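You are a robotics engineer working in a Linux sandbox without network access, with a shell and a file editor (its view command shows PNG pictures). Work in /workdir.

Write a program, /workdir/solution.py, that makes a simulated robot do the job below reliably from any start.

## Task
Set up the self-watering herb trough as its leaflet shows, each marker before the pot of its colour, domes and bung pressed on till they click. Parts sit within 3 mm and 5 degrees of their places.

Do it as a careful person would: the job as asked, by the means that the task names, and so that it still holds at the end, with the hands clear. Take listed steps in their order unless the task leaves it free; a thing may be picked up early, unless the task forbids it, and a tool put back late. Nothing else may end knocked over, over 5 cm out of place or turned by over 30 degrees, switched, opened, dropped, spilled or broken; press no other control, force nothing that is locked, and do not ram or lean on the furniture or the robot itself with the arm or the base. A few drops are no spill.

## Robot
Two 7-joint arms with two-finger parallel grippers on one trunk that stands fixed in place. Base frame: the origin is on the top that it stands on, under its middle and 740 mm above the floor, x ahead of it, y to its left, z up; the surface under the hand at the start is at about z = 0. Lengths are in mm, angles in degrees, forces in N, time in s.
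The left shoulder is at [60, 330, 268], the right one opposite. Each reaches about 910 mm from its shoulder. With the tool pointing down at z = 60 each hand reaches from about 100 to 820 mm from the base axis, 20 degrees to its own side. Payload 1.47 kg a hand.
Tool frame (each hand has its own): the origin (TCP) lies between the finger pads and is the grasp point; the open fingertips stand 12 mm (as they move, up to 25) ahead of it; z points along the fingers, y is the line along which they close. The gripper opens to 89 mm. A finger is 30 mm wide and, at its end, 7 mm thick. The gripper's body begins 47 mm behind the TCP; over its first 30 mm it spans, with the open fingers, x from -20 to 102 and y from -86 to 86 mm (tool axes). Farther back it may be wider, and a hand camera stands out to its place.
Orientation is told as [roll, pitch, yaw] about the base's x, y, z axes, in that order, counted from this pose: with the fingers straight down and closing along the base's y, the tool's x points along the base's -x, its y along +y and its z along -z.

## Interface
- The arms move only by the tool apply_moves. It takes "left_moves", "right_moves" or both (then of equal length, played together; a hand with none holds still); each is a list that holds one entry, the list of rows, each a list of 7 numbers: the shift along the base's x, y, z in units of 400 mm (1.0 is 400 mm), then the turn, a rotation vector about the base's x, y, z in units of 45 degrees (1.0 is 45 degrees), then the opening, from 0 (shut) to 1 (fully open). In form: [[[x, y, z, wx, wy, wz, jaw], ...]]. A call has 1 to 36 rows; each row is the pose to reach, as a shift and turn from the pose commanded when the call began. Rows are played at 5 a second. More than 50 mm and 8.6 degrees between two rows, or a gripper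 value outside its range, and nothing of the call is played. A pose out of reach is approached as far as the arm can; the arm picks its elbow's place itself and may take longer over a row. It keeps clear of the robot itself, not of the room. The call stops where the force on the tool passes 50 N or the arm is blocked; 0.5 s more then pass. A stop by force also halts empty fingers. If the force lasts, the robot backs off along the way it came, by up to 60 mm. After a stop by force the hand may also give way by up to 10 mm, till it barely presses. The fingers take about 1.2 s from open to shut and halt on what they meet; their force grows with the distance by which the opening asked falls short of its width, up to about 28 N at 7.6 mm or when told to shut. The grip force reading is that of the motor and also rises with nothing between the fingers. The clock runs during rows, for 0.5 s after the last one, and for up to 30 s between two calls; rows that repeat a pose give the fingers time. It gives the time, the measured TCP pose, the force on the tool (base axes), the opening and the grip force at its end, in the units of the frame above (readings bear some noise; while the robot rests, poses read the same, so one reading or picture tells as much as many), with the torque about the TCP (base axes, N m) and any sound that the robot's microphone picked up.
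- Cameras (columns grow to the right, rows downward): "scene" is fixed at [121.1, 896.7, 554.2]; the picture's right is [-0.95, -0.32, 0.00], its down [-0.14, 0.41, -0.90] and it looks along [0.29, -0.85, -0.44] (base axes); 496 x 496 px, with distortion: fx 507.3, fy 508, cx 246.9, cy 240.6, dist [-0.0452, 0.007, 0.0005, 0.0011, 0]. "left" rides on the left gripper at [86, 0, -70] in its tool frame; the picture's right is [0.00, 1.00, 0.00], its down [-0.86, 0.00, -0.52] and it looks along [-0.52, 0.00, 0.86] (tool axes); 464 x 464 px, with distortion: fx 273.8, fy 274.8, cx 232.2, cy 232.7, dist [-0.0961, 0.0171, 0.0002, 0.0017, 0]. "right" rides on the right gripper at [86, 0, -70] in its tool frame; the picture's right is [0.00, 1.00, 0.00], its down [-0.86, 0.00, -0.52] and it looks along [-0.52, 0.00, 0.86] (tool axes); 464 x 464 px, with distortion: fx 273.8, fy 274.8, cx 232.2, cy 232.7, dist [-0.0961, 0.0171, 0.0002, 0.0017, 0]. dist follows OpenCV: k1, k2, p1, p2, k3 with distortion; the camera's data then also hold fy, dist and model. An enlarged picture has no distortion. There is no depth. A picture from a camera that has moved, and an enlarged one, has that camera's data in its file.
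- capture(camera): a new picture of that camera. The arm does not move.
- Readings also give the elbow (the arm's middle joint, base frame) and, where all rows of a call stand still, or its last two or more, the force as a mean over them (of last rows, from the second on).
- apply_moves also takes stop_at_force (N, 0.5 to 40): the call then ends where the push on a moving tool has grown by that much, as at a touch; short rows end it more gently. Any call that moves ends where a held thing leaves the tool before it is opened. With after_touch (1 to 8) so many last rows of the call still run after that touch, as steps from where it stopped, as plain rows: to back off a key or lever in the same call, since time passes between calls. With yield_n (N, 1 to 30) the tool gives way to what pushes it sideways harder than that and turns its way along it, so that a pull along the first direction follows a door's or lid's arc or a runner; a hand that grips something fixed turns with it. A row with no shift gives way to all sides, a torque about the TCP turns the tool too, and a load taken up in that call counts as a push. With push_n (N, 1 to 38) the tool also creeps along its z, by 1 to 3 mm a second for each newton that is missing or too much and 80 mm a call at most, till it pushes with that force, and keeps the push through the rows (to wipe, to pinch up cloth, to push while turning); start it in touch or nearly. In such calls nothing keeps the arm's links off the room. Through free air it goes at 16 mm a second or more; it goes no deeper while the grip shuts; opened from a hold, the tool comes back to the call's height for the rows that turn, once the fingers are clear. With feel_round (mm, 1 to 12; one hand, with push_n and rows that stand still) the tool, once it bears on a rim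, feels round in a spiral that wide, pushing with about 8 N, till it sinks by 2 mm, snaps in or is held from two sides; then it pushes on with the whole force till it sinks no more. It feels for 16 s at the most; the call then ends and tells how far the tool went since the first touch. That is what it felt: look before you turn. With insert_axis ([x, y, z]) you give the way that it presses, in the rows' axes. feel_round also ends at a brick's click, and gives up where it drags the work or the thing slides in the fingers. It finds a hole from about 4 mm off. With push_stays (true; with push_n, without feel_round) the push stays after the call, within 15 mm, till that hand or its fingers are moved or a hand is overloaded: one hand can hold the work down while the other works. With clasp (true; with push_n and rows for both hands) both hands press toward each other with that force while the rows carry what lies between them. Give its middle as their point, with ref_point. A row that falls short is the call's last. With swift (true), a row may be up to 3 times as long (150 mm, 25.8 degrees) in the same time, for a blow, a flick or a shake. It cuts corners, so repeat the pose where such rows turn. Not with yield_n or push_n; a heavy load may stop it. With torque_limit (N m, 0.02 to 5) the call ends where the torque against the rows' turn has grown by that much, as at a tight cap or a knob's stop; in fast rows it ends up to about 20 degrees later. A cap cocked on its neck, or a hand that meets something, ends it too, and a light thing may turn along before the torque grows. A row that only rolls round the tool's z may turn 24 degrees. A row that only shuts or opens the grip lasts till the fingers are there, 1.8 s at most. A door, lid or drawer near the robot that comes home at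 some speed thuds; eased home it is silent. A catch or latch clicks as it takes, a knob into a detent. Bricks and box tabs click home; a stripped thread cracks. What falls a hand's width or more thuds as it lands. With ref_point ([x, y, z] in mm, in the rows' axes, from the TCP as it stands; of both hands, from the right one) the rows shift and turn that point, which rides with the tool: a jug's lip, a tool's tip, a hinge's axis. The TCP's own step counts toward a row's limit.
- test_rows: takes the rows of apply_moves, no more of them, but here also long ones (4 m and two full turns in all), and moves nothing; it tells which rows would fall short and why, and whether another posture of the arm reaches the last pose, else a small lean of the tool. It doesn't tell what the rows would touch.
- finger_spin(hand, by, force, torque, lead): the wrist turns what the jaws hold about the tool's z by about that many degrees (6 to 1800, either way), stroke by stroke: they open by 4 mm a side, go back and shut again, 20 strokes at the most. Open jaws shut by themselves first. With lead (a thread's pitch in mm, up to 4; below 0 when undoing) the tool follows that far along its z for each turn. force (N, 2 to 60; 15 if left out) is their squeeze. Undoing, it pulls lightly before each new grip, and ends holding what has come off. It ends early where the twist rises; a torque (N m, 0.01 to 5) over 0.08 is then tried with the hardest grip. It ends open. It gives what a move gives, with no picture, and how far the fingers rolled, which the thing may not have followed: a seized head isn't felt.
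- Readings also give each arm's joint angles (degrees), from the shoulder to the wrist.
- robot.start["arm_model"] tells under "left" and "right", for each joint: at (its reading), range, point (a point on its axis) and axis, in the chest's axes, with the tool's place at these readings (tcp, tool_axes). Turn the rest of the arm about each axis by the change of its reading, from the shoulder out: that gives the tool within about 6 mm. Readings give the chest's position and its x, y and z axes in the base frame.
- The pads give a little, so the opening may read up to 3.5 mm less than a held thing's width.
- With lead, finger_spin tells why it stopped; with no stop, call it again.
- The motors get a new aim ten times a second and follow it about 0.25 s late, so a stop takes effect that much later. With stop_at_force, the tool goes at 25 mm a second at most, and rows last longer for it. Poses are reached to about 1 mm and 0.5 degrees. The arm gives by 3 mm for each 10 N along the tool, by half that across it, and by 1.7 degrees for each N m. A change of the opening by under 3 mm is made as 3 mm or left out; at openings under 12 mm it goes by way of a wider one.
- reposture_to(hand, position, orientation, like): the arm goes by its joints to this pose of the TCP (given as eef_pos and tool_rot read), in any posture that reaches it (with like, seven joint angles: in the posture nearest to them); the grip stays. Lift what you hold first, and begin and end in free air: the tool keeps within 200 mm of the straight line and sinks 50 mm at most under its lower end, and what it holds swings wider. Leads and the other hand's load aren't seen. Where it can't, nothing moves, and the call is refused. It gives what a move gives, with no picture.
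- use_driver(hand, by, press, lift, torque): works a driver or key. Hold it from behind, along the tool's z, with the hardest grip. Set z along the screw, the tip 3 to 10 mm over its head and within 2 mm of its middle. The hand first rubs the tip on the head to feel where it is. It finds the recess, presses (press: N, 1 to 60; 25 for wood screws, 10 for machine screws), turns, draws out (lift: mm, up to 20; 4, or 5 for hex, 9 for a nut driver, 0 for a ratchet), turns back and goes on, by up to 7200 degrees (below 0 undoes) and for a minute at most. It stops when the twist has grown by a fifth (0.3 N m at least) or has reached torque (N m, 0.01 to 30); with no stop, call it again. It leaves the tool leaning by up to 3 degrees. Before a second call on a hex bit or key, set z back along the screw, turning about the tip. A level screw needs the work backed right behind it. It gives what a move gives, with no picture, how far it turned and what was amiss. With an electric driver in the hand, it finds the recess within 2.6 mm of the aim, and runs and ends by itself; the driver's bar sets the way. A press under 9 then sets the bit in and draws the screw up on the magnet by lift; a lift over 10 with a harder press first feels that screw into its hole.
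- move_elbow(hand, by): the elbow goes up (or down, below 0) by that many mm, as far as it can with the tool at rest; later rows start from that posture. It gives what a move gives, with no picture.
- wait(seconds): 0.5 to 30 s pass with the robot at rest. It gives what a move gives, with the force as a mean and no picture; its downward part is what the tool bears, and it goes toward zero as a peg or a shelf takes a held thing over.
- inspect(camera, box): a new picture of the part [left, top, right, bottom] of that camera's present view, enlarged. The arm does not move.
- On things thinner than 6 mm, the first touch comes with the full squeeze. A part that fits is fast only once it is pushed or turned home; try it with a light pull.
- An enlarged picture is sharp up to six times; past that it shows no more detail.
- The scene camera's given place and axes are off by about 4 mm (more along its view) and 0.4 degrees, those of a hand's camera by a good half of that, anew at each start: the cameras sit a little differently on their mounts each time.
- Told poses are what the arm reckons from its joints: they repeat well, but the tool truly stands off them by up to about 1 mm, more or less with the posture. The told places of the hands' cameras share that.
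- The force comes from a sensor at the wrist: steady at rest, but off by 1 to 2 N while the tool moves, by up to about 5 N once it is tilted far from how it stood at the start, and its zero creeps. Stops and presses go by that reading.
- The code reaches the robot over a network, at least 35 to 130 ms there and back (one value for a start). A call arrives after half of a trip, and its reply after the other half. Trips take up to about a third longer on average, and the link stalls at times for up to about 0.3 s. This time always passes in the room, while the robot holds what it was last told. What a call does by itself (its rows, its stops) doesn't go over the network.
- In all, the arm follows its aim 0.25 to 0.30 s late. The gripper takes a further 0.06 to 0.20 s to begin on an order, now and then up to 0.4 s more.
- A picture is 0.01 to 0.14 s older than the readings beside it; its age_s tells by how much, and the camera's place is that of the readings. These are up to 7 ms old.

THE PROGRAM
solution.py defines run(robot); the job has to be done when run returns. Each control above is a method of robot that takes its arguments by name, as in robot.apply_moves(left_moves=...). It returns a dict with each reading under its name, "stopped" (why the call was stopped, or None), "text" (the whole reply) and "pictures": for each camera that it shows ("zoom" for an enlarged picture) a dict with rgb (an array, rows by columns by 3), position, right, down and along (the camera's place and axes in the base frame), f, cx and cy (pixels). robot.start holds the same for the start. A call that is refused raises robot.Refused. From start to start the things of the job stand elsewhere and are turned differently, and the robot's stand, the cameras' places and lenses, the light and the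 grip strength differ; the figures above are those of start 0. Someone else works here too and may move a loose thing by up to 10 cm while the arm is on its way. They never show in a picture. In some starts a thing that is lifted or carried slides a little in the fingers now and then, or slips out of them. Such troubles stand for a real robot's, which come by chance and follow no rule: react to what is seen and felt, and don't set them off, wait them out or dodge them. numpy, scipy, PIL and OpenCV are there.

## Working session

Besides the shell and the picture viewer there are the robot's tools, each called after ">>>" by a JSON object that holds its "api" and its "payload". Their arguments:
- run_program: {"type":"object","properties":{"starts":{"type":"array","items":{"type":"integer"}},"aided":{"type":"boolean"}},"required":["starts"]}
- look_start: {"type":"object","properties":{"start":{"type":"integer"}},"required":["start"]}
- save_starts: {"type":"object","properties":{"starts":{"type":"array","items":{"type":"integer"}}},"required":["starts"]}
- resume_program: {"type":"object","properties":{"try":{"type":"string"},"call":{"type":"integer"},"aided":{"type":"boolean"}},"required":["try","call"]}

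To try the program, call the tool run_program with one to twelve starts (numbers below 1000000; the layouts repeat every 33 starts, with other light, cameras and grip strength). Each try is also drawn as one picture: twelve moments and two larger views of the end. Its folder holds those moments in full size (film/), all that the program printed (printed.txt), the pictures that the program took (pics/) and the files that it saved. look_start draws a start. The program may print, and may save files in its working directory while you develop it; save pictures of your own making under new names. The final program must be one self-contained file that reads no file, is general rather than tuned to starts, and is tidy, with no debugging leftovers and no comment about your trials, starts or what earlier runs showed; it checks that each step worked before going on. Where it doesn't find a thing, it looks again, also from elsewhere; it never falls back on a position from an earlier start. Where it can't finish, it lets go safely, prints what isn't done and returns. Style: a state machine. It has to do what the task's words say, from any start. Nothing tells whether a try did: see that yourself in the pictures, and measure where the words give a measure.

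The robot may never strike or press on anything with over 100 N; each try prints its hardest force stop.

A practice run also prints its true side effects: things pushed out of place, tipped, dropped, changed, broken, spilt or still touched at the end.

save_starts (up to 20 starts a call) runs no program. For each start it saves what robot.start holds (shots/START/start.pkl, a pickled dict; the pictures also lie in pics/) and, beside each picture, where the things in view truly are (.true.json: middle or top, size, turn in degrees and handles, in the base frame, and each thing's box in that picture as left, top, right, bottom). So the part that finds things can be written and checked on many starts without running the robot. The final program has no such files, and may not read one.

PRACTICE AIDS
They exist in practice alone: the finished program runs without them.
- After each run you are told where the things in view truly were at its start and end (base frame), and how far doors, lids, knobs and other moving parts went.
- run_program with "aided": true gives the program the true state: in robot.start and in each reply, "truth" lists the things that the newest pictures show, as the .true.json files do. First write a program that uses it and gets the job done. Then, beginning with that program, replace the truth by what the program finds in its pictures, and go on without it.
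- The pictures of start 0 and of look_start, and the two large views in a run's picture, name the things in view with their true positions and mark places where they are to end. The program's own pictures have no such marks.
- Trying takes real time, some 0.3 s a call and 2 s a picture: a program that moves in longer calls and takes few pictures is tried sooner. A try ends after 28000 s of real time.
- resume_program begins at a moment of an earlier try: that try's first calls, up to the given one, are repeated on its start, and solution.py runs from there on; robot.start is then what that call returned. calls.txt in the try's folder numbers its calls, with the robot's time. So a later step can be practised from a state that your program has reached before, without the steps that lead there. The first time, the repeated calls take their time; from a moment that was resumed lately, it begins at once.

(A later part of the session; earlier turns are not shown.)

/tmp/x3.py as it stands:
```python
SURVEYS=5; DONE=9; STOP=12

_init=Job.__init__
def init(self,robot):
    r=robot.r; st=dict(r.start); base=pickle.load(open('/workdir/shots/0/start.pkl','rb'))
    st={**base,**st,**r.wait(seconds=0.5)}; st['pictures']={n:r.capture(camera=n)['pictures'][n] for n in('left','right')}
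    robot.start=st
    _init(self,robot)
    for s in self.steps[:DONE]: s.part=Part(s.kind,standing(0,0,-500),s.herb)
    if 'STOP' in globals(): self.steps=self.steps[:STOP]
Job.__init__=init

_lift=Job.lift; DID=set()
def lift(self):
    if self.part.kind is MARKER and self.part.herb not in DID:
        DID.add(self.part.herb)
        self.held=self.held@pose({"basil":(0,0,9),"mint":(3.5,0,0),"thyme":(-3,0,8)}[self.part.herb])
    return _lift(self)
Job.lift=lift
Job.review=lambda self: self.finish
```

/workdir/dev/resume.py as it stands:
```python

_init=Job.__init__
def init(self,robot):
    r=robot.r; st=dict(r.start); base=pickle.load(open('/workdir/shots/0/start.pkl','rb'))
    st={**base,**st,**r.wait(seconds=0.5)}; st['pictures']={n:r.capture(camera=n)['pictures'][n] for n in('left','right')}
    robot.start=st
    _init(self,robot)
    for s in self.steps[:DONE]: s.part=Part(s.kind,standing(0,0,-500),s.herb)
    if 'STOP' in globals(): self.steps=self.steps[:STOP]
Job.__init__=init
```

```bash
cd /workdir; ls runs | tail -8; cat dev/rs.sh; cat dev/build.sh; cat dev/lg.sh
```

```text
045_start160
046_start161
046_start162
046_start163
046_start164
046_start165
046_start166
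047_start162
#!/bin/bash
# usage: rs.sh DONE STOP [extra code]
cd /workdir; (echo "SURVEYS=5; DONE=$1; STOP=$2"; cat dev/resume.py; echo "$3") > /tmp/x3.py; dev/build.sh 1 0 /tmp/x3.py
#!/bin/bash
# usage: build.sh AIDED VERBOSE [extra.py]
cd /workdir; cat src/[0-9]*.py > solution.py
echo -e "\nAIDED=$1; VERBOSE=$2; TAILPAD=0" >> solution.py; cat dev/hooks.py $3 >> solution.py; python -m py_compile solution.py
#!/bin/bash
# usage: lg.sh run [grep-regex] [width] - compact log
sed -E 's/ +/ /g; s/\[ /[/g; s/stopped in row [0-9]+ \([a-z]+ hand\): the force on the tool changed by as much as was asked.*/touch/' /workdir/runs/$1/log.txt | grep -v '^ slid\|^ fit \|^ test every' | grep -E "${2:-.}" | cut -c1-${3:-200}
```

```bash
cd /workdir; cat src/80_job.py
```

```text
# ---------------------------------------------------------------- the job

# Radius, bearing (outward) and height round the arm's own shoulder.
PARK, TUCK = (400, 45, 400), (380, 115, 400)
LOOKOUTS = ([PARK, (460, 10, 400), (460, -35, 400), (290, -45, 400), (290, 25, 400)],
            [(300, 75, 360), (520, 35, 380), (400, -10, 360), (400, -55, 360), (260, -10, 340)])
SEARCH_ORDER = (TROUGH, DECK, LEAFLET, POT, DOME, FLOAT, BUNG, MARKER, WICK)
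PATCH_RADII = {WICK: 14, FLOAT: 14, BUNG: 16, MARKER: 16, POT: 28, DOME: 28}
TRIES, AIMS, SURVEYS, REVIEWS = 14, 4, 30, 7


def around(kind, T, margin):
    a, b, _, height = kind.size
    return apply(T, box_points((-a - margin, -b - margin, 0), (a + margin, b + margin, height), 400))


def alike(a, b):
    return (a.kind, a.herb) == (b.kind, b.herb)


class Job:
    """A state machine: each state is a method that returns the next one."""

    def __init__(self, robot):
        self.link = Link(robot)
        self.arms = [Arm(self.link, "left"), Arm(self.link, "right")]
        self.steps, self.loose, self.fixtures = leaflet_steps(), [], []
        self.ghosts, self.searched = [], []  # where parts were wrongly expected, and sought in vain
        self.views = self.first_views = None
        self.trough = self.step = self.plan = self.part = self.arm = None
        self.held = self.gripped = None      # the part's pose in the tool's frame: seen, and as taken
        self.giving = self.offered = None    # during a hand-over: the giver's plan, and the part
        self.surveys = self.reviews = self.aims = self.clicks = 0

    # what is known

    @property
    def deck(self):
        return self.steps[0].part

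    def seated(self):
        return [step.part for step in self.steps if step.part]

    def todo(self):
        return [step for step in self.steps if not step.part]

    def missing(self, step):
        return sum(alike(p, step) for p in self.loose) < sum(alike(s, step) for s in self.todo())

    def mislay(self, part):
        self.loose.remove(part)
        self.ghosts.append(part)
        self.fixtures = [(T, size) for T, size in self.fixtures if gap(T, part.pose) > 6]

    def beneath(self, step):
        """The step whose part this one's part goes over."""
        lower = {DOME: POT, POT: WICK}.get(step.kind)
        return next((s for s in self.steps if s.kind is lower and gap(s.seat, step.seat) < 1), None)

    def base(self):
        return (self.deck or self.trough).pose

    def target(self):
        return self.base() @ self.plan.seat

    def place_deck(self, T):
        """The trough and all that is in it go with the deck."""
        self.trough.pose = T @ inv(self.steps[0].seat)
        for step in self.steps:
            if step.part:
                step.part.pose = T if step.kind is DECK else T @ step.seat

    def level_trough(self):
        self.place_deck(standing(*self.trough.pose[:2, 3], LEDGE, yaw_of(self.trough.pose)))

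    def feet(self):
        return np.array([arm.shoulder[:2] for arm in self.arms] + [(0, 0)])

    def other(self, arm):
        return self.arms[arm is self.arms[0]]

    def prisms(self, arm, but):
        prisms = [post((0, 0), 2000, -1), post(arm.shoulder[:2], 62, 330), post(arm.far_shoulder[:2], 85, 700),
                  post((0, 0), 47, 70), post((0, 0), 30, 700), BEYOND_TABLE, *self.fixtures]
        parts = [p for p in (self.trough, *self.loose, *self.seated()[1:]) if p not in (None, but)]
        return prisms + [prism for p in parts for prism in prisms_of(p)]

    def room(self, arm, but=None):
        prisms = self.prisms(arm, but)
        if self.giving:
            prisms += hand_prisms(self.giving.arm)
        if self.deck and but and but.fallen:
            prisms += deck_prisms(self.deck.pose)
        return Room(prisms)

    def rooms(self, but=None):
        return {arm: self.room(arm, but) for arm in self.arms}

    def holding(self):
        return self.arm.holds(self.plan.width)

    def onward(self):
        """The state that takes the held part where its plan has it go."""
        return self.offer if self.plan.hands_over else self.lay_aside if self.plan.rescue else self.carry

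    # planning

    def plans(self, step):
        """The ways to do the step, best first; a part that has fallen comes before its like."""
        parts, arms = [p for p in self.loose if alike(p, step)], self.arms
        if self.giving:
            parts, arms = [self.offered], [self.other(self.giving.arm)]
        plans = []
        for part, arm in itertools.product(parts, arms):
            here, there = self.room(arm, part), Room(self.prisms(arm, part))
            direct = [] if part.lying else plans_for(arm, here, there, part, self.base(), step.seat)
            plans += direct
            if part.fallen and not self.giving and all(plan.cost > 100 for plan in direct):
                plans += plans_to_rescue(arm, here, part)
        return sorted((plan for plan in plans if plan.cost < 100),
                      key=lambda plan: plan.cost + 3 * step.failed.count(plan.way) - 10 * plan.part.fallen)

    def put_off(self, step):
        """Lets the like steps go first, as their parts may be in the way; tells whether there are any."""
        peers = [other for other in self.todo() if other.kind is step.kind and other.tries < step.tries]
        if self.giving or not peers:
            return False
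        self.steps.remove(step)
        self.steps.insert(self.steps.index(peers[-1]) + 1, step)
        return True

    def feasible(self, plan):
        stops = [plan.short_by(0)]
        if plan.hands_over:
            stops.append(handing_poses(plan)[1])
        elif not plan.rescue:
            stops.append(self.base() @ plan.seat @ plan.grasp)
        self.make_way(plan.arm, *stops)
        if plan.arm.leaning:
            self.park(plan.arm)
        height = min(stops[-1][2, 3] + plan.part.kind.travel + 60, 260)
        return plan.arm.reaches(stops[:1] if self.giving else stops, height)

    # getting about

    def travel(self, arm, T):
        laden = arm is self.arm and self.held is not None
        load = apply(self.held, part_points(self.part.kind)) if laden else np.zeros((0, 3))
        return arm.play(best_route(arm, self.room(arm), T, load))

    def park(self, arm, places=(PARK, TUCK)):
        if arm.leaning or all(norm((arm.tool - arm.lookout(*p))[:3, 3]) > 20 for p in places):
            self.travel(arm, arm.lookout(*places[0]))
            if arm is not self.arm or self.held is None:
                arm.reposture(arm.lookout(*places[0]))

    def make_way(self, arm, *poses):
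        """Parks the other arm, farther back if one of the poses lies near its shoulder."""
        near = any(norm(T[:2, 3] - arm.far_shoulder[:2]) < 300 for T in poses)
        if not self.giving:
            self.park(self.other(arm), (TUCK,) if near else (PARK, TUCK))

    def bring(self, arm, T):
        """Moves the hand to the pose; tells whether it got there."""
        self.make_way(arm, T)
        stopped = self.travel(arm, T)
        if stopped == FELL_SHORT and (self.held is None or self.holding()):
            stopped = self.travel(arm, T)
        return not stopped

    def lower(self, T, travel, proud, entry=None):
        """Sinks the held part till it bears, feeling for the way in; tells whether it is home."""
        arm = self.arm

        def height():
            return (arm.tool @ self.held - T)[2, 3]

        def stuck():
            if self.holding() and height() > proud and self.plan.edge_on and self.in_slot():
                self.held = inv(arm.tool) @ T
            return self.holding() and height() > proud

        way = [S @ inv(self.held) for S in (*(entry or [raised(T, travel + 6)]), raised(T, -5))]
        arm.play(between(arm.asked, way[0], 5) + through(way, 2.5), stop_at_force=11)
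        note("in", (arm.tool @ self.held - T)[:3, 3])
        if stuck():
            touch = height()
            arm.play([arm.asked], push_n=10, feel_round=3, insert_axis=[0, 0, -1])
            if 2 < height() < touch - 2:
                arm.move(raised(arm.asked, -height() - 4), 2.5, stop_at_force=11)
            note("in", (arm.tool @ self.held - T)[:3, 3])
            stuck()
        if self.holding() and -4 < height() < proud and gap(arm.tool @ self.held, T) < 5:
            return True
        arm.move(raised(arm.asked, travel + 10 - height()), 8)
        return False

    def in_slot(self):
        """Feels whether a marker, which may have slid unseen, is held from both sides."""
        arm, T, pushes = self.arm, self.arm.tool, []
        for side in (3.5, -3.5):
            arm.move(raised(T, 2) @ pose((0, side, 0)), 2)
            pushes.append(arm.read("ft_force") @ T[:3, 1])
        arm.move(T)
        note("slot", np.array(pushes))
        return pushes[1] - pushes[0] > 1.8

    def let_go(self):
        self.held = None
        self.arm.grip(max(self.plan.width + 8, 13))
        self.arm.move(raised(self.arm.asked, 65), 20)

    def end_giving(self):
        """The giver draws back from the hand-over, with the part or without it."""
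        plan, self.giving = self.giving, None
        T, ready = handing_poses(plan)
        plan.arm.play(through([plan.arm.asked, T @ pose(-55 * UP), ready], 20))

    # seeing

    def screens(self, arm, part=None):
        """What may hide the part from that arm's camera."""
        screens = []
        if part:
            others = [p for p in [self.trough, *self.loose, *self.seated()] if p is not part]
            screens = [(p.kind.shape, p.pose) for p in others if gap(p.pose, part.pose) < 220]
        if part in self.loose and part.kind in IN_BLOCKS and not part.fallen:
            screens.append((HOLDER, part.pose))
        if self.giving:
            screens.append(self.giving.arm.fingers())
        if arm is self.arm and self.held is not None and part is not self.part:
            screens.append((self.part.kind.shape, arm.tool @ self.held))
        return screens

    def fit(self, view, part, reach, pivot=(0, 0, 0)):
        return fit_standing(view.behind(self.screens(self.arm, part)), part, reach, pivot)

    def gone(self, view, part):
        """Whether the view shows the part's place without the part."""
        view = view.behind(self.screens(self.arm, part))
        if len(view.trace(part.kind.shape, part.pose)[0]) < 30:
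            return False
        score = search([view], part.kind.shape, [part.pose], 2, 1)[1]
        note("there", part.kind, score)
        return score < 0.3

    def sight(self, part):
        """Looks at a part, more widely if it isn't where it was."""
        for reach in (6, 20):
            T = self.fit(self.arm.look(around(part.kind, part.pose, reach + 2)), part, reach)
            if T is not None:
                part.pose = T
                return True
        return False

    def sight_trough(self):
        """Measures the trough from above, with the hand turned as for the deck."""
        arm, facing = self.arm, yaw_of(self.target() @ self.plan.grasp)
        arm.jaw = 0
        self.level_trough()
        self.bring(arm, viewpoint(apply(self.trough.pose, (0, 0, RIM)), facing, 290))
        found = self.sight(self.trough)
        self.level_trough()
        return found

    def sight_seat(self, view, seat, reach):
        """Measures the deck round the seat; at the domes, which hide it, along with all that is on it."""
        self.level_trough()
        pivot = (*seat[:2, 3], PLATE)
        if self.step.kind is DOME or any(part.kind is DOME for part in self.seated()):
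            back = inv(self.deck.pose)
            shape = Group([(p.kind.shape, back @ p.pose) for p in (self.trough, *self.seated())])
            whole = Part(replace(DECK, shape=shape), self.deck.pose)
            T = fit_standing(view.behind(self.screens(self.arm)), whole, reach, pivot)
        else:
            T = self.fit(view, self.deck, reach, pivot)
        if T is not None:
            self.place_deck(T)
        return T is not None

    def sight_held(self, view):
        """Measures how the part sits in the fingers, where it may have slid."""
        kind, tool = self.part.kind, self.arm.tool
        if self.plan.edge_on:
            return self.holding()
        views, shape = [view.behind(self.screens(self.arm, self.part))], kind.shape
        prior, axes = tool @ self.gripped, tool[:3, :3]
        pads = apply(inv(self.gripped), (0, 0, fingertip(self.plan.width) - 8))
        twist, across = 1.0 if kind.period else 0, np.cross(axes[:, 1], UP)
        T, _ = search(views, shape, [prior], 2.25, 0.75, [across])
        T, share = refine(views, shape, T, (1.0, 0.4, 0.5, 0.5, 1.2, twist), prior=prior, axes=axes,
                          pivot=pads)
        score = match(views, shape, T)
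        starts = [moved(prior, -6 * UP, axes[:, 1] * t, pads) for t in range(-12, 13, 3)]
        slid, _ = search(views, shape, starts, (5, 10), 1.25, [across, UP])
        slid, slid_share = refine(views, shape, slid, (2.5, 0.4, 4, 0.5, 4, twist), axes=axes, pivot=pads)
        slid_score = match(views, shape, slid)
        note("slid", kind, views, slid, prior, slid_score, slid_share)
        if slid_score > score + 0.07:
            T, share, score = slid, slid_share, slid_score
        note("held", kind, views, T, prior, score, share)
        if share < 0.4 or score < 0.3:
            return False
        self.held = inv(tool) @ T
        if T is slid:
            self.gripped = self.held
        return True

    def look_at_held(self):
        return self.arm.look(around(self.part.kind, self.arm.tool @ self.held, 12))

    def look_at_seat(self, seat, *more):
        if self.deck is None:
            return self.arm.look()
        spot = self.deck.pose @ standing(*seat[:2, 3], PLATE)
        return self.arm.look(np.vstack([apply(spot, box_points((-42, -42, 0), (42, 42, 0), 90)), *more]))

    def examine(self, part, seat, lean=LEAN_WHEN_SET):
        """Measures a part in its seat. True if it sits well, False if not, None if it isn't there."""
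        kind = part.kind
        view = self.look_at_seat(seat, around(kind, self.base() @ seat, 8))
        if kind is not DECK:
            self.sight_seat(view.behind([(kind.shape, self.base() @ seat)]), seat, 2)
        home = part.pose = self.base() @ seat
        T = self.fit(view, part, 6)
        if T is None:
            return None
        if kind is DECK:
            T = fit_deck([view], T)
        if kind is MARKER:
            views = [view.behind(self.screens(self.arm, part))]
            leaning = fit_lean(views, home)
            if near_seat(kind, T, home) or match(views, kind.shape, leaning) > match(views, kind.shape, T):
                T = leaning
        note("off", apply(inv(home), apply(T, kind.hold)) - kind.hold, tilt_of(inv(home) @ T), kind, T)
        part.pose = T
        return sits_well(kind, T, home, lean)

    def seek(self, part, seat):
        """Looks all round a seat that seems empty; tells of the part as examine does."""
< truncated lines 341-421 >
...rip(0)
        for T in poses:
            if not self.bring(arm, T) and norm((arm.tool - T)[:3, 3]) > 40:
                return None
            views.append(arm.look(point + box_points((-reach, -reach, 0), (reach, reach, 0), reach)))
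        part = self.make_out(views, arm, lead)
        note("study", lead, views, [part] if part else [])
        return part

    def make_out(self, views, arm, lead):
        """The best fit that rests on something and lies in nothing."""
        for part in fits_near(views, self.screens(arm, lead), arm.wood, lead):
            points = apply(part.pose, part.kind.shape.edges[:, :3])
            if (self.room(arm, part).crowding(points, 10, 0)
                    and not any(clash(part, other) for other in self.loose + self.seated())):
                return part
        return None

    def track_down(self, leads):
        """Follows the leads till one gives the part; tells whether one did."""
        for lead in leads:
            part = self.study(lead)
            if part:
                self.loose.append(part)
                return True
            self.searched.append(lead)
        return False

    # states: finding and choosing

    def begin(self):
        for arm in sorted(self.arms, key=lambda arm: -arm.side * arm.tool[1, 3]):
            if not arm.reposture(arm.lookout(*PARK)):
                self.park(arm)
            arm.grip(JAW)
            if not arm.calibrate():
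                self.travel(arm, arm.lookout(300, 60, 300))
                arm.calibrate()
                self.park(arm)
        return self.survey

    def survey(self):
        if self.giving:
            return self.withdraw
        self.surveys += 1
        self.views = []
        for lookouts in LOOKOUTS:
            for arm in sorted(self.arms, key=lambda arm: arm is not self.arm):
                if arm is not self.arm or self.held is None:
                    arm.grip(0)
                for lookout in lookouts:
                    self.bring(arm, arm.lookout(*lookout))
                    self.views.append(arm.look().behind(self.screens(arm)))
                    note("survey", arm, self.views[-1])
                arm.wood = np.median([wood_in(view) for view in self.views[-len(lookouts):]], 0)
            if self.take_stock():
                break
        self.first_views = self.first_views or self.views
        if self.trough is None or self.surveys > SURVEYS:
            return self.finish
        if self.held is not None:
            return self.check_grip
        return self.hunt if self.missing(self.todo()[0]) else self.choose

    def hunt(self):
        step = self.todo()[0]
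        if not any(self.leads_to(step)):
            self.searched = []
        if not self.track_down(itertools.islice(self.leads_to(step), 4)):
            step.tries += 2
        return self.choose

    def choose(self):
        if not self.todo():
            return self.review
        self.step = self.todo()[0]
        self.step.tries += 1
        if self.step.tries > TRIES:
            return self.finish
        plans = self.plans(self.step)[:12]
        if all(plan.cost > 22 for plan in plans) and self.put_off(self.step):
            return self.choose
        for plan in plans:
            if self.feasible(plan):
                self.plan, self.arm, self.part = plan, plan.arm, plan.part
                return self.locate
        for part in [p for p in self.loose if alike(p, self.step)] if not self.giving else []:
            self.mislay(part)
            self.step.tries += 2 * part.fallen
        return self.survey

    def locate(self):
        arm, part, plan = self.arm, self.part, self.plan
        if part.kind is DECK and not part.fallen and not self.sight_trough():
            return self.survey
        arm.jaw = JAW if part.kind is DECK else plan.spread
        T = plan.short_by(170 if part.kind is DECK else 65)
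        if plan.edge_on:
            T = min((moved(T, T[:3, 1] * side) for side in (-60, 60)),
                    key=lambda T: arm.strain(T) + self.room(arm).crowding(apply(T, hand_points(20)), 20, 1))
        if not self.bring(arm, T):
            self.step.failed += (plan.way,)
            return self.choose
        if self.sight(part):
            return self.take
        self.mislay(part)
        return self.survey

    # states: moving a part

    def take(self):
        arm, part, plan, kind = self.arm, self.part, self.plan, self.part.kind
        arm.jaw = plan.spread
        if tilt_of(part.pose) < (10 if plan.edge_on else 2.5):
            pivot = ROCKER if plan.edge_on else kind.hold
            part.pose = standing(*apply(part.pose, pivot), yaw_of(part.pose)) @ inv(pose(pivot))
        T = plan.short_by(0)
        if (arm.move(plan.short_by(45 if plan.rescue else kind.size[3] - kind.hold[2] + 6))
                or self.gone(arm.look(around(kind, part.pose, 4)), part)):
            return self.back_off
        if arm.move(T, stop_at_force=5 if plan.rescue else 8):
            if norm((arm.tool - T)[:3, 3]) > 5 or not plan.rescue:
                return self.back_off
            if fingertip(plan.width) > fingertip(plan.spread) + 1:
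                arm.move(arm.asked @ pose(-UP))
        arm.grip(plan.width - 9)
        if not self.holding():
            return self.back_off
        self.held = inv(arm.tool) @ part.pose
        self.held[1, 3] -= (self.held @ plan.grasp)[1, 3]
        self.gripped, self.aims, self.clicks = self.held, 0, self.link.clicks
        self.loose.remove(part)
        if self.step.home is None or not (part.fallen or overlap(part, self.trough)):
            self.step.home = standing(*part.pose[:2, 3], IN_HOLDER * (kind in IN_BLOCKS), yaw_of(part.pose))
        if self.giving:
            self.giving.arm.grip(self.giving.width + 24)
            self.end_giving()
        return self.lift

    def lift(self):
        T, way = self.arm.asked, self.part.pose[:3, 2]
        if self.plan.rescue:
            way = way_out(self.room(self.arm, self.part), self.plan)
        if self.arm.move(moved(T, 25 * way), 8, settle=0) or self.arm.move(moved(T, 25 * way + 45 * UP)):
            return self.check_grip
        if self.plan.rescue or self.sight_held(self.look_at_held()):
            return self.onward()
        return self.check_grip

    def lay_aside(self):
        """Lays a fallen part where there is room to take it by its foot."""
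        self.set_down()
        self.loose.remove(self.part)
        return self.choose if self.track_down([self.part]) else self.survey

    def offer(self):
        """Stands a part that lay upright in the air, for the other hand to take."""
        T, ready = handing_poses(self.plan)
        if not self.bring(self.arm, ready) or self.arm.move(T, 25) or not self.holding():
            return self.check_grip
        kind = self.part.kind
        self.offered = Part(kind, righted(kind, self.arm.tool @ self.held), self.part.herb, fallen=True)
        self.giving, self.held = self.plan, None
        self.loose.append(self.offered)
        return self.receive

    def receive(self):
        """Measures the part that is held out, with the cameras of both hands."""
        part, giver = self.offered, self.giving.arm
        self.arm, kind = self.other(giver), part.kind
        self.arm.grip(0)
        views = []
        for turn in (60, -60):
            top = apply(part.pose, 2 * kind.middle)
            self.bring(self.arm, viewpoint(top, facing_of(giver.tool) + turn * self.arm.side, 160))
            views.append(self.arm.look(around(kind, part.pose, 20)).behind([giver.fingers()]))
        views.append(giver.look(around(kind, part.pose, 20)))
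        T = fit_freely(views, kind, part.pose)
        note("offered", kind, views, T, part.pose, match(views, kind.shape, T), 0)
        if match(views, kind.shape, T) < 0.38 or not giver.holds(self.giving.width):
            return self.withdraw
        part.pose = T
        return self.choose

    def carry(self):
        kind, target = self.part.kind, self.target()
        tallest = max([RIM] + [p.pose[2, 3] + p.kind.size[3] for p in self.seated()])
        rise = max(kind.travel + 55, tallest + 10 - target[2, 3])
        arrived = self.bring(self.arm, raised(target @ inv(self.held), rise))
        return self.aim if arrived and self.holding() else self.check_grip

    def aim(self):
        seat, lower = self.plan.seat, self.beneath(self.step)
        view = self.look_at_seat(seat, around(self.part.kind, self.target(), 0)[::2])
        if self.deck is None:
            if self.gone(view, self.trough):
                return self.put_back
        elif not (self.sight_seat(view, seat, 6) or self.sight_seat(self.arm.look(), seat, 20)):
            return self.survey
        if lower and self.gone(view, lower.part):
            return self.put_back
        if not self.sight_held(self.look_at_held()):
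            return self.check_grip
        if self.arm.move(raised(self.target() @ inv(self.held), self.part.kind.travel + 8)):
            return self.check_grip
        return self.insert

    def insert(self):
        kind = self.part.kind
        view = self.look_at_seat(self.plan.seat, around(kind, self.arm.tool @ self.held, 4))
        if not self.sight_held(view):
            return self.check_grip
        if kind in IN_BLOCKS:
            self.sight_seat(view, self.plan.seat, 1)
        T, proud = self.target(), kind.travel - 3.5 if self.plan.edge_on else kind.proud
        if self.lower(T, kind.travel, proud, corner_first(T) if kind is DECK else None):
            return self.release
        return self.put_back if kind is DECK and self.holding() else self.check_grip

    def release(self):
        self.let_go()
        if self.part.kind is DECK:
            self.sight_trough()
        return self.verify

    def verify(self):
        sits = self.examine(self.part, self.plan.seat)
        if sits is None:
            sits = self.seek(self.part, self.plan.seat)
        if sits is None:
            return self.survey
        if not sits:
            self.loose.append(self.part)
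            return self.choose
        return self.press if self.part.kind.clicks and self.link.clicks == self.clicks else self.done

    def press(self):
        part = self.part
        self.arm, T = plan_press(self.rooms(part), apply(part.pose, (0, 0, part.kind.size[3])), self.arm)
        arm = self.arm
        self.loose.append(part)
        arm.grip(0)
        self.bring(arm, raised(T, 15))
        self.loose.remove(part)
        arm.move(raised(T, -5), 3, stop_at_force=4)
        for force in (15, 24, 32, 38, 38):
            if self.link.clicks == self.clicks:
                arm.play([arm.asked] * 6, push_n=force)
        arm.asked = arm.tool
        arm.move(raised(arm.asked, 75), 25)
        self.step.tries += 1
        if self.link.clicks > self.clicks:
            return self.done
        return self.verify if self.step.tries < TRIES else self.finish

    def done(self):
        self.step.part = self.part
        if self.part.kind is DECK:
            self.place_deck(self.part.pose)
        return self.choose

    # states: when something goes amiss

    def check_grip(self):
        self.arm.play([self.arm.asked])
        self.aims += 1
        if not self.holding():
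            return self.recover
        if self.aims >= AIMS:
            return self.put_back
        return self.onward()

    def back_off(self):
        """The hand didn't get hold of the part."""
        arm, part = self.arm, self.part
        arm.grip(self.plan.spread)
        arm.move(self.plan.short_by(70), 20)
        if not part.fallen and self.step.tries == 1:
            return self.survey
        self.step.failed += (self.plan.way,)
        self.mislay(part)
        return self.choose if not self.giving and self.track_down([part]) else self.survey

    def recover(self):
        """The part has left the hand."""
        lead = Part(self.part.kind, self.arm.tool @ self.held, self.part.herb)
        self.held, self.searched = None, []
        self.arm.grip(self.plan.spread)
        self.arm.move(raised(self.arm.asked, 70))
        return self.choose if self.track_down([lead]) else self.survey

    def withdraw(self):
        """Breaks a hand-over off; the giver has the part again."""
        self.park(self.other(self.giving.arm))
        self.loose = [p for p in self.loose if p is not self.offered]
        self.plan, self.arm, self.part = self.giving, self.giving.arm, self.giving.part
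        self.held = inv(self.plan.grasp)
        self.end_giving()
        return self.check_grip

    def set_down(self):
        """Puts the held part on the table; one that lay is laid down."""
        self.part.pose = plan_rest(self.arm, self.room(self.arm), self.plan, self.held, self.step.home)
        self.part.fallen = self.plan.rescue
        self.bring(self.arm, raised(self.part.pose @ inv(self.held), 70))
        for _ in range(3):
            if not self.holding() or self.lower(self.part.pose, 18, 10):
                break
        else:
            self.arm.move(raised(self.arm.asked, -40), 4, stop_at_force=8)
        self.let_go()
        self.loose.append(self.part)

    def put_back(self):
        self.set_down()
        self.step.failed += (self.plan.way,)
        lower = self.beneath(self.step)
        return self.survey if lower and self.reopen(lower) else self.choose

    def reopen(self, step):
        """Takes a finished step up again, and those beneath it, if its part no longer sits well."""
        part, sits = step.part, self.visit(step)
        step.part = None
        if sits is None:
            sits = self.seek(part, step.seat)
        if sits:
            step.part = part
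            return False
        if sits is not None:
            self.loose.append(part)
        if self.beneath(step):
            self.reopen(self.beneath(step))
        return True

    # states: the end

    def review(self):
        self.reviews += 1
        shown = [step for step in self.steps if step.kind in (FLOAT, BUNG, MARKER, DOME)]
        amiss = [step for step in sorted(shown, key=lambda s: s.seat[0, 3]) if self.reopen(step)]
        if not amiss or self.reviews >= REVIEWS:
            return self.finish
        return self.choose

    def finish(self):
        if self.giving:
            self.withdraw()
        if self.held is not None:
            self.set_down()
        for arm in sorted(self.arms, key=lambda arm: arm is not self.arm):
            self.park(arm)
        left = [str(step) for step in self.todo()]
        print("Not done: " + ", ".join(left) if left else "The herb trough is set up.")
        return None


def run(robot):
    job = Job(robot)
    state = job.begin
    while state:
        try:
            state = state()
        except robot.Refused as refusal:
            print(f"The robot refused a call: {refusal}")
            state = None if state == job.finish else job.finish
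```

>>> {"api": "resume_program", "payload": {"try": "046_start162", "call": 230, "aided": true}}

```text
start 162: the program ran to its end; ended at 657 s after 172 calls; force stops 0; side effects: none; picture: runs/048_start162/film.png
truly, at the start (base frame, mm): stoneware trough middle [248.0, 66.0, 27.0], turned 113.0 degrees; trough deck middle [456.0, 89.0, 10.0], turned -90.0 degrees; wick stick middle [292.0, 491.0, 39.0], turned -101.0 degrees; basil seedling pot middle [529.0, 468.0, 38.0], turned 155.0 degrees; basil marker middle [259.0, -321.0, 29.0], turned -94.0 degrees; wick stick middle [282.0, 442.0, 39.0], turned -101.0 degrees; mint seedling pot middle [397.0, 436.0, 38.0], turned -170.0 degrees; mint marker middle [270.0, -162.0, 29.0], turned -94.0 degrees; wick stick middle [272.0, 393.0, 39.0], turned -101.0 degrees; thyme seedling pot middle [470.0, 345.0, 38.0], turned 72.0 degrees; thyme marker middle [264.0, -242.0, 29.0], turned -94.0 degrees; level float middle [262.0, 344.0, 48.0], turned -101.0 degrees; seedling dome middle [160.0, -176.0, 32.0], turned 129.0 degrees; seedling dome middle [531.0, -232.0, 32.0], turned 56.0 degrees; seedling dome middle [424.0, -268.0, 32.0], turned -88.0 degrees; filler bung middle [237.0, -431.0, 11.0], turned 107.0 degrees
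truly, at the end (base frame, mm): stoneware trough middle [248.0, 67.0, 27.0], turned 113.0 degrees; trough deck middle [248.0, 67.0, 50.0], turned -67.0 degrees; basil seedling pot middle [221.0, 166.0, 86.0], turned 89.0 degrees; mint seedling pot middle [252.0, 94.0, 86.0], turned 123.0 degrees; mint marker middle [202.0, 73.0, 72.0], turned -67.0 degrees; thyme seedling pot middle [283.0, 22.0, 86.0], turned 21.0 degrees; thyme marker middle [233.0, 2.0, 72.0], turned -66.0 degrees; level float middle [320.0, -30.0, 51.0], turned -152.0 degrees; seedling dome middle [160.0, -176.0, 32.0], turned 129.0 degrees; seedling dome middle [531.0, -232.0, 32.0], turned 56.0 degrees; seedling dome middle [424.0, -268.0, 32.0], turned -88.0 degrees; filler bung middle [275.0, -47.0, 51.0], turned 176.0 degrees; wick block middle [277.0, 417.0, 11.0], turned -101.0 degrees
The herb trough is set up.
|bma |mma feel lean6/6 verify>choose |mma |tma lean3/3 verify>choose |tma(c13) lean6/6 verify>choose |tma(c13) choose><lambda> <lambda>>finish leans [6, 0, 0] real 317
```

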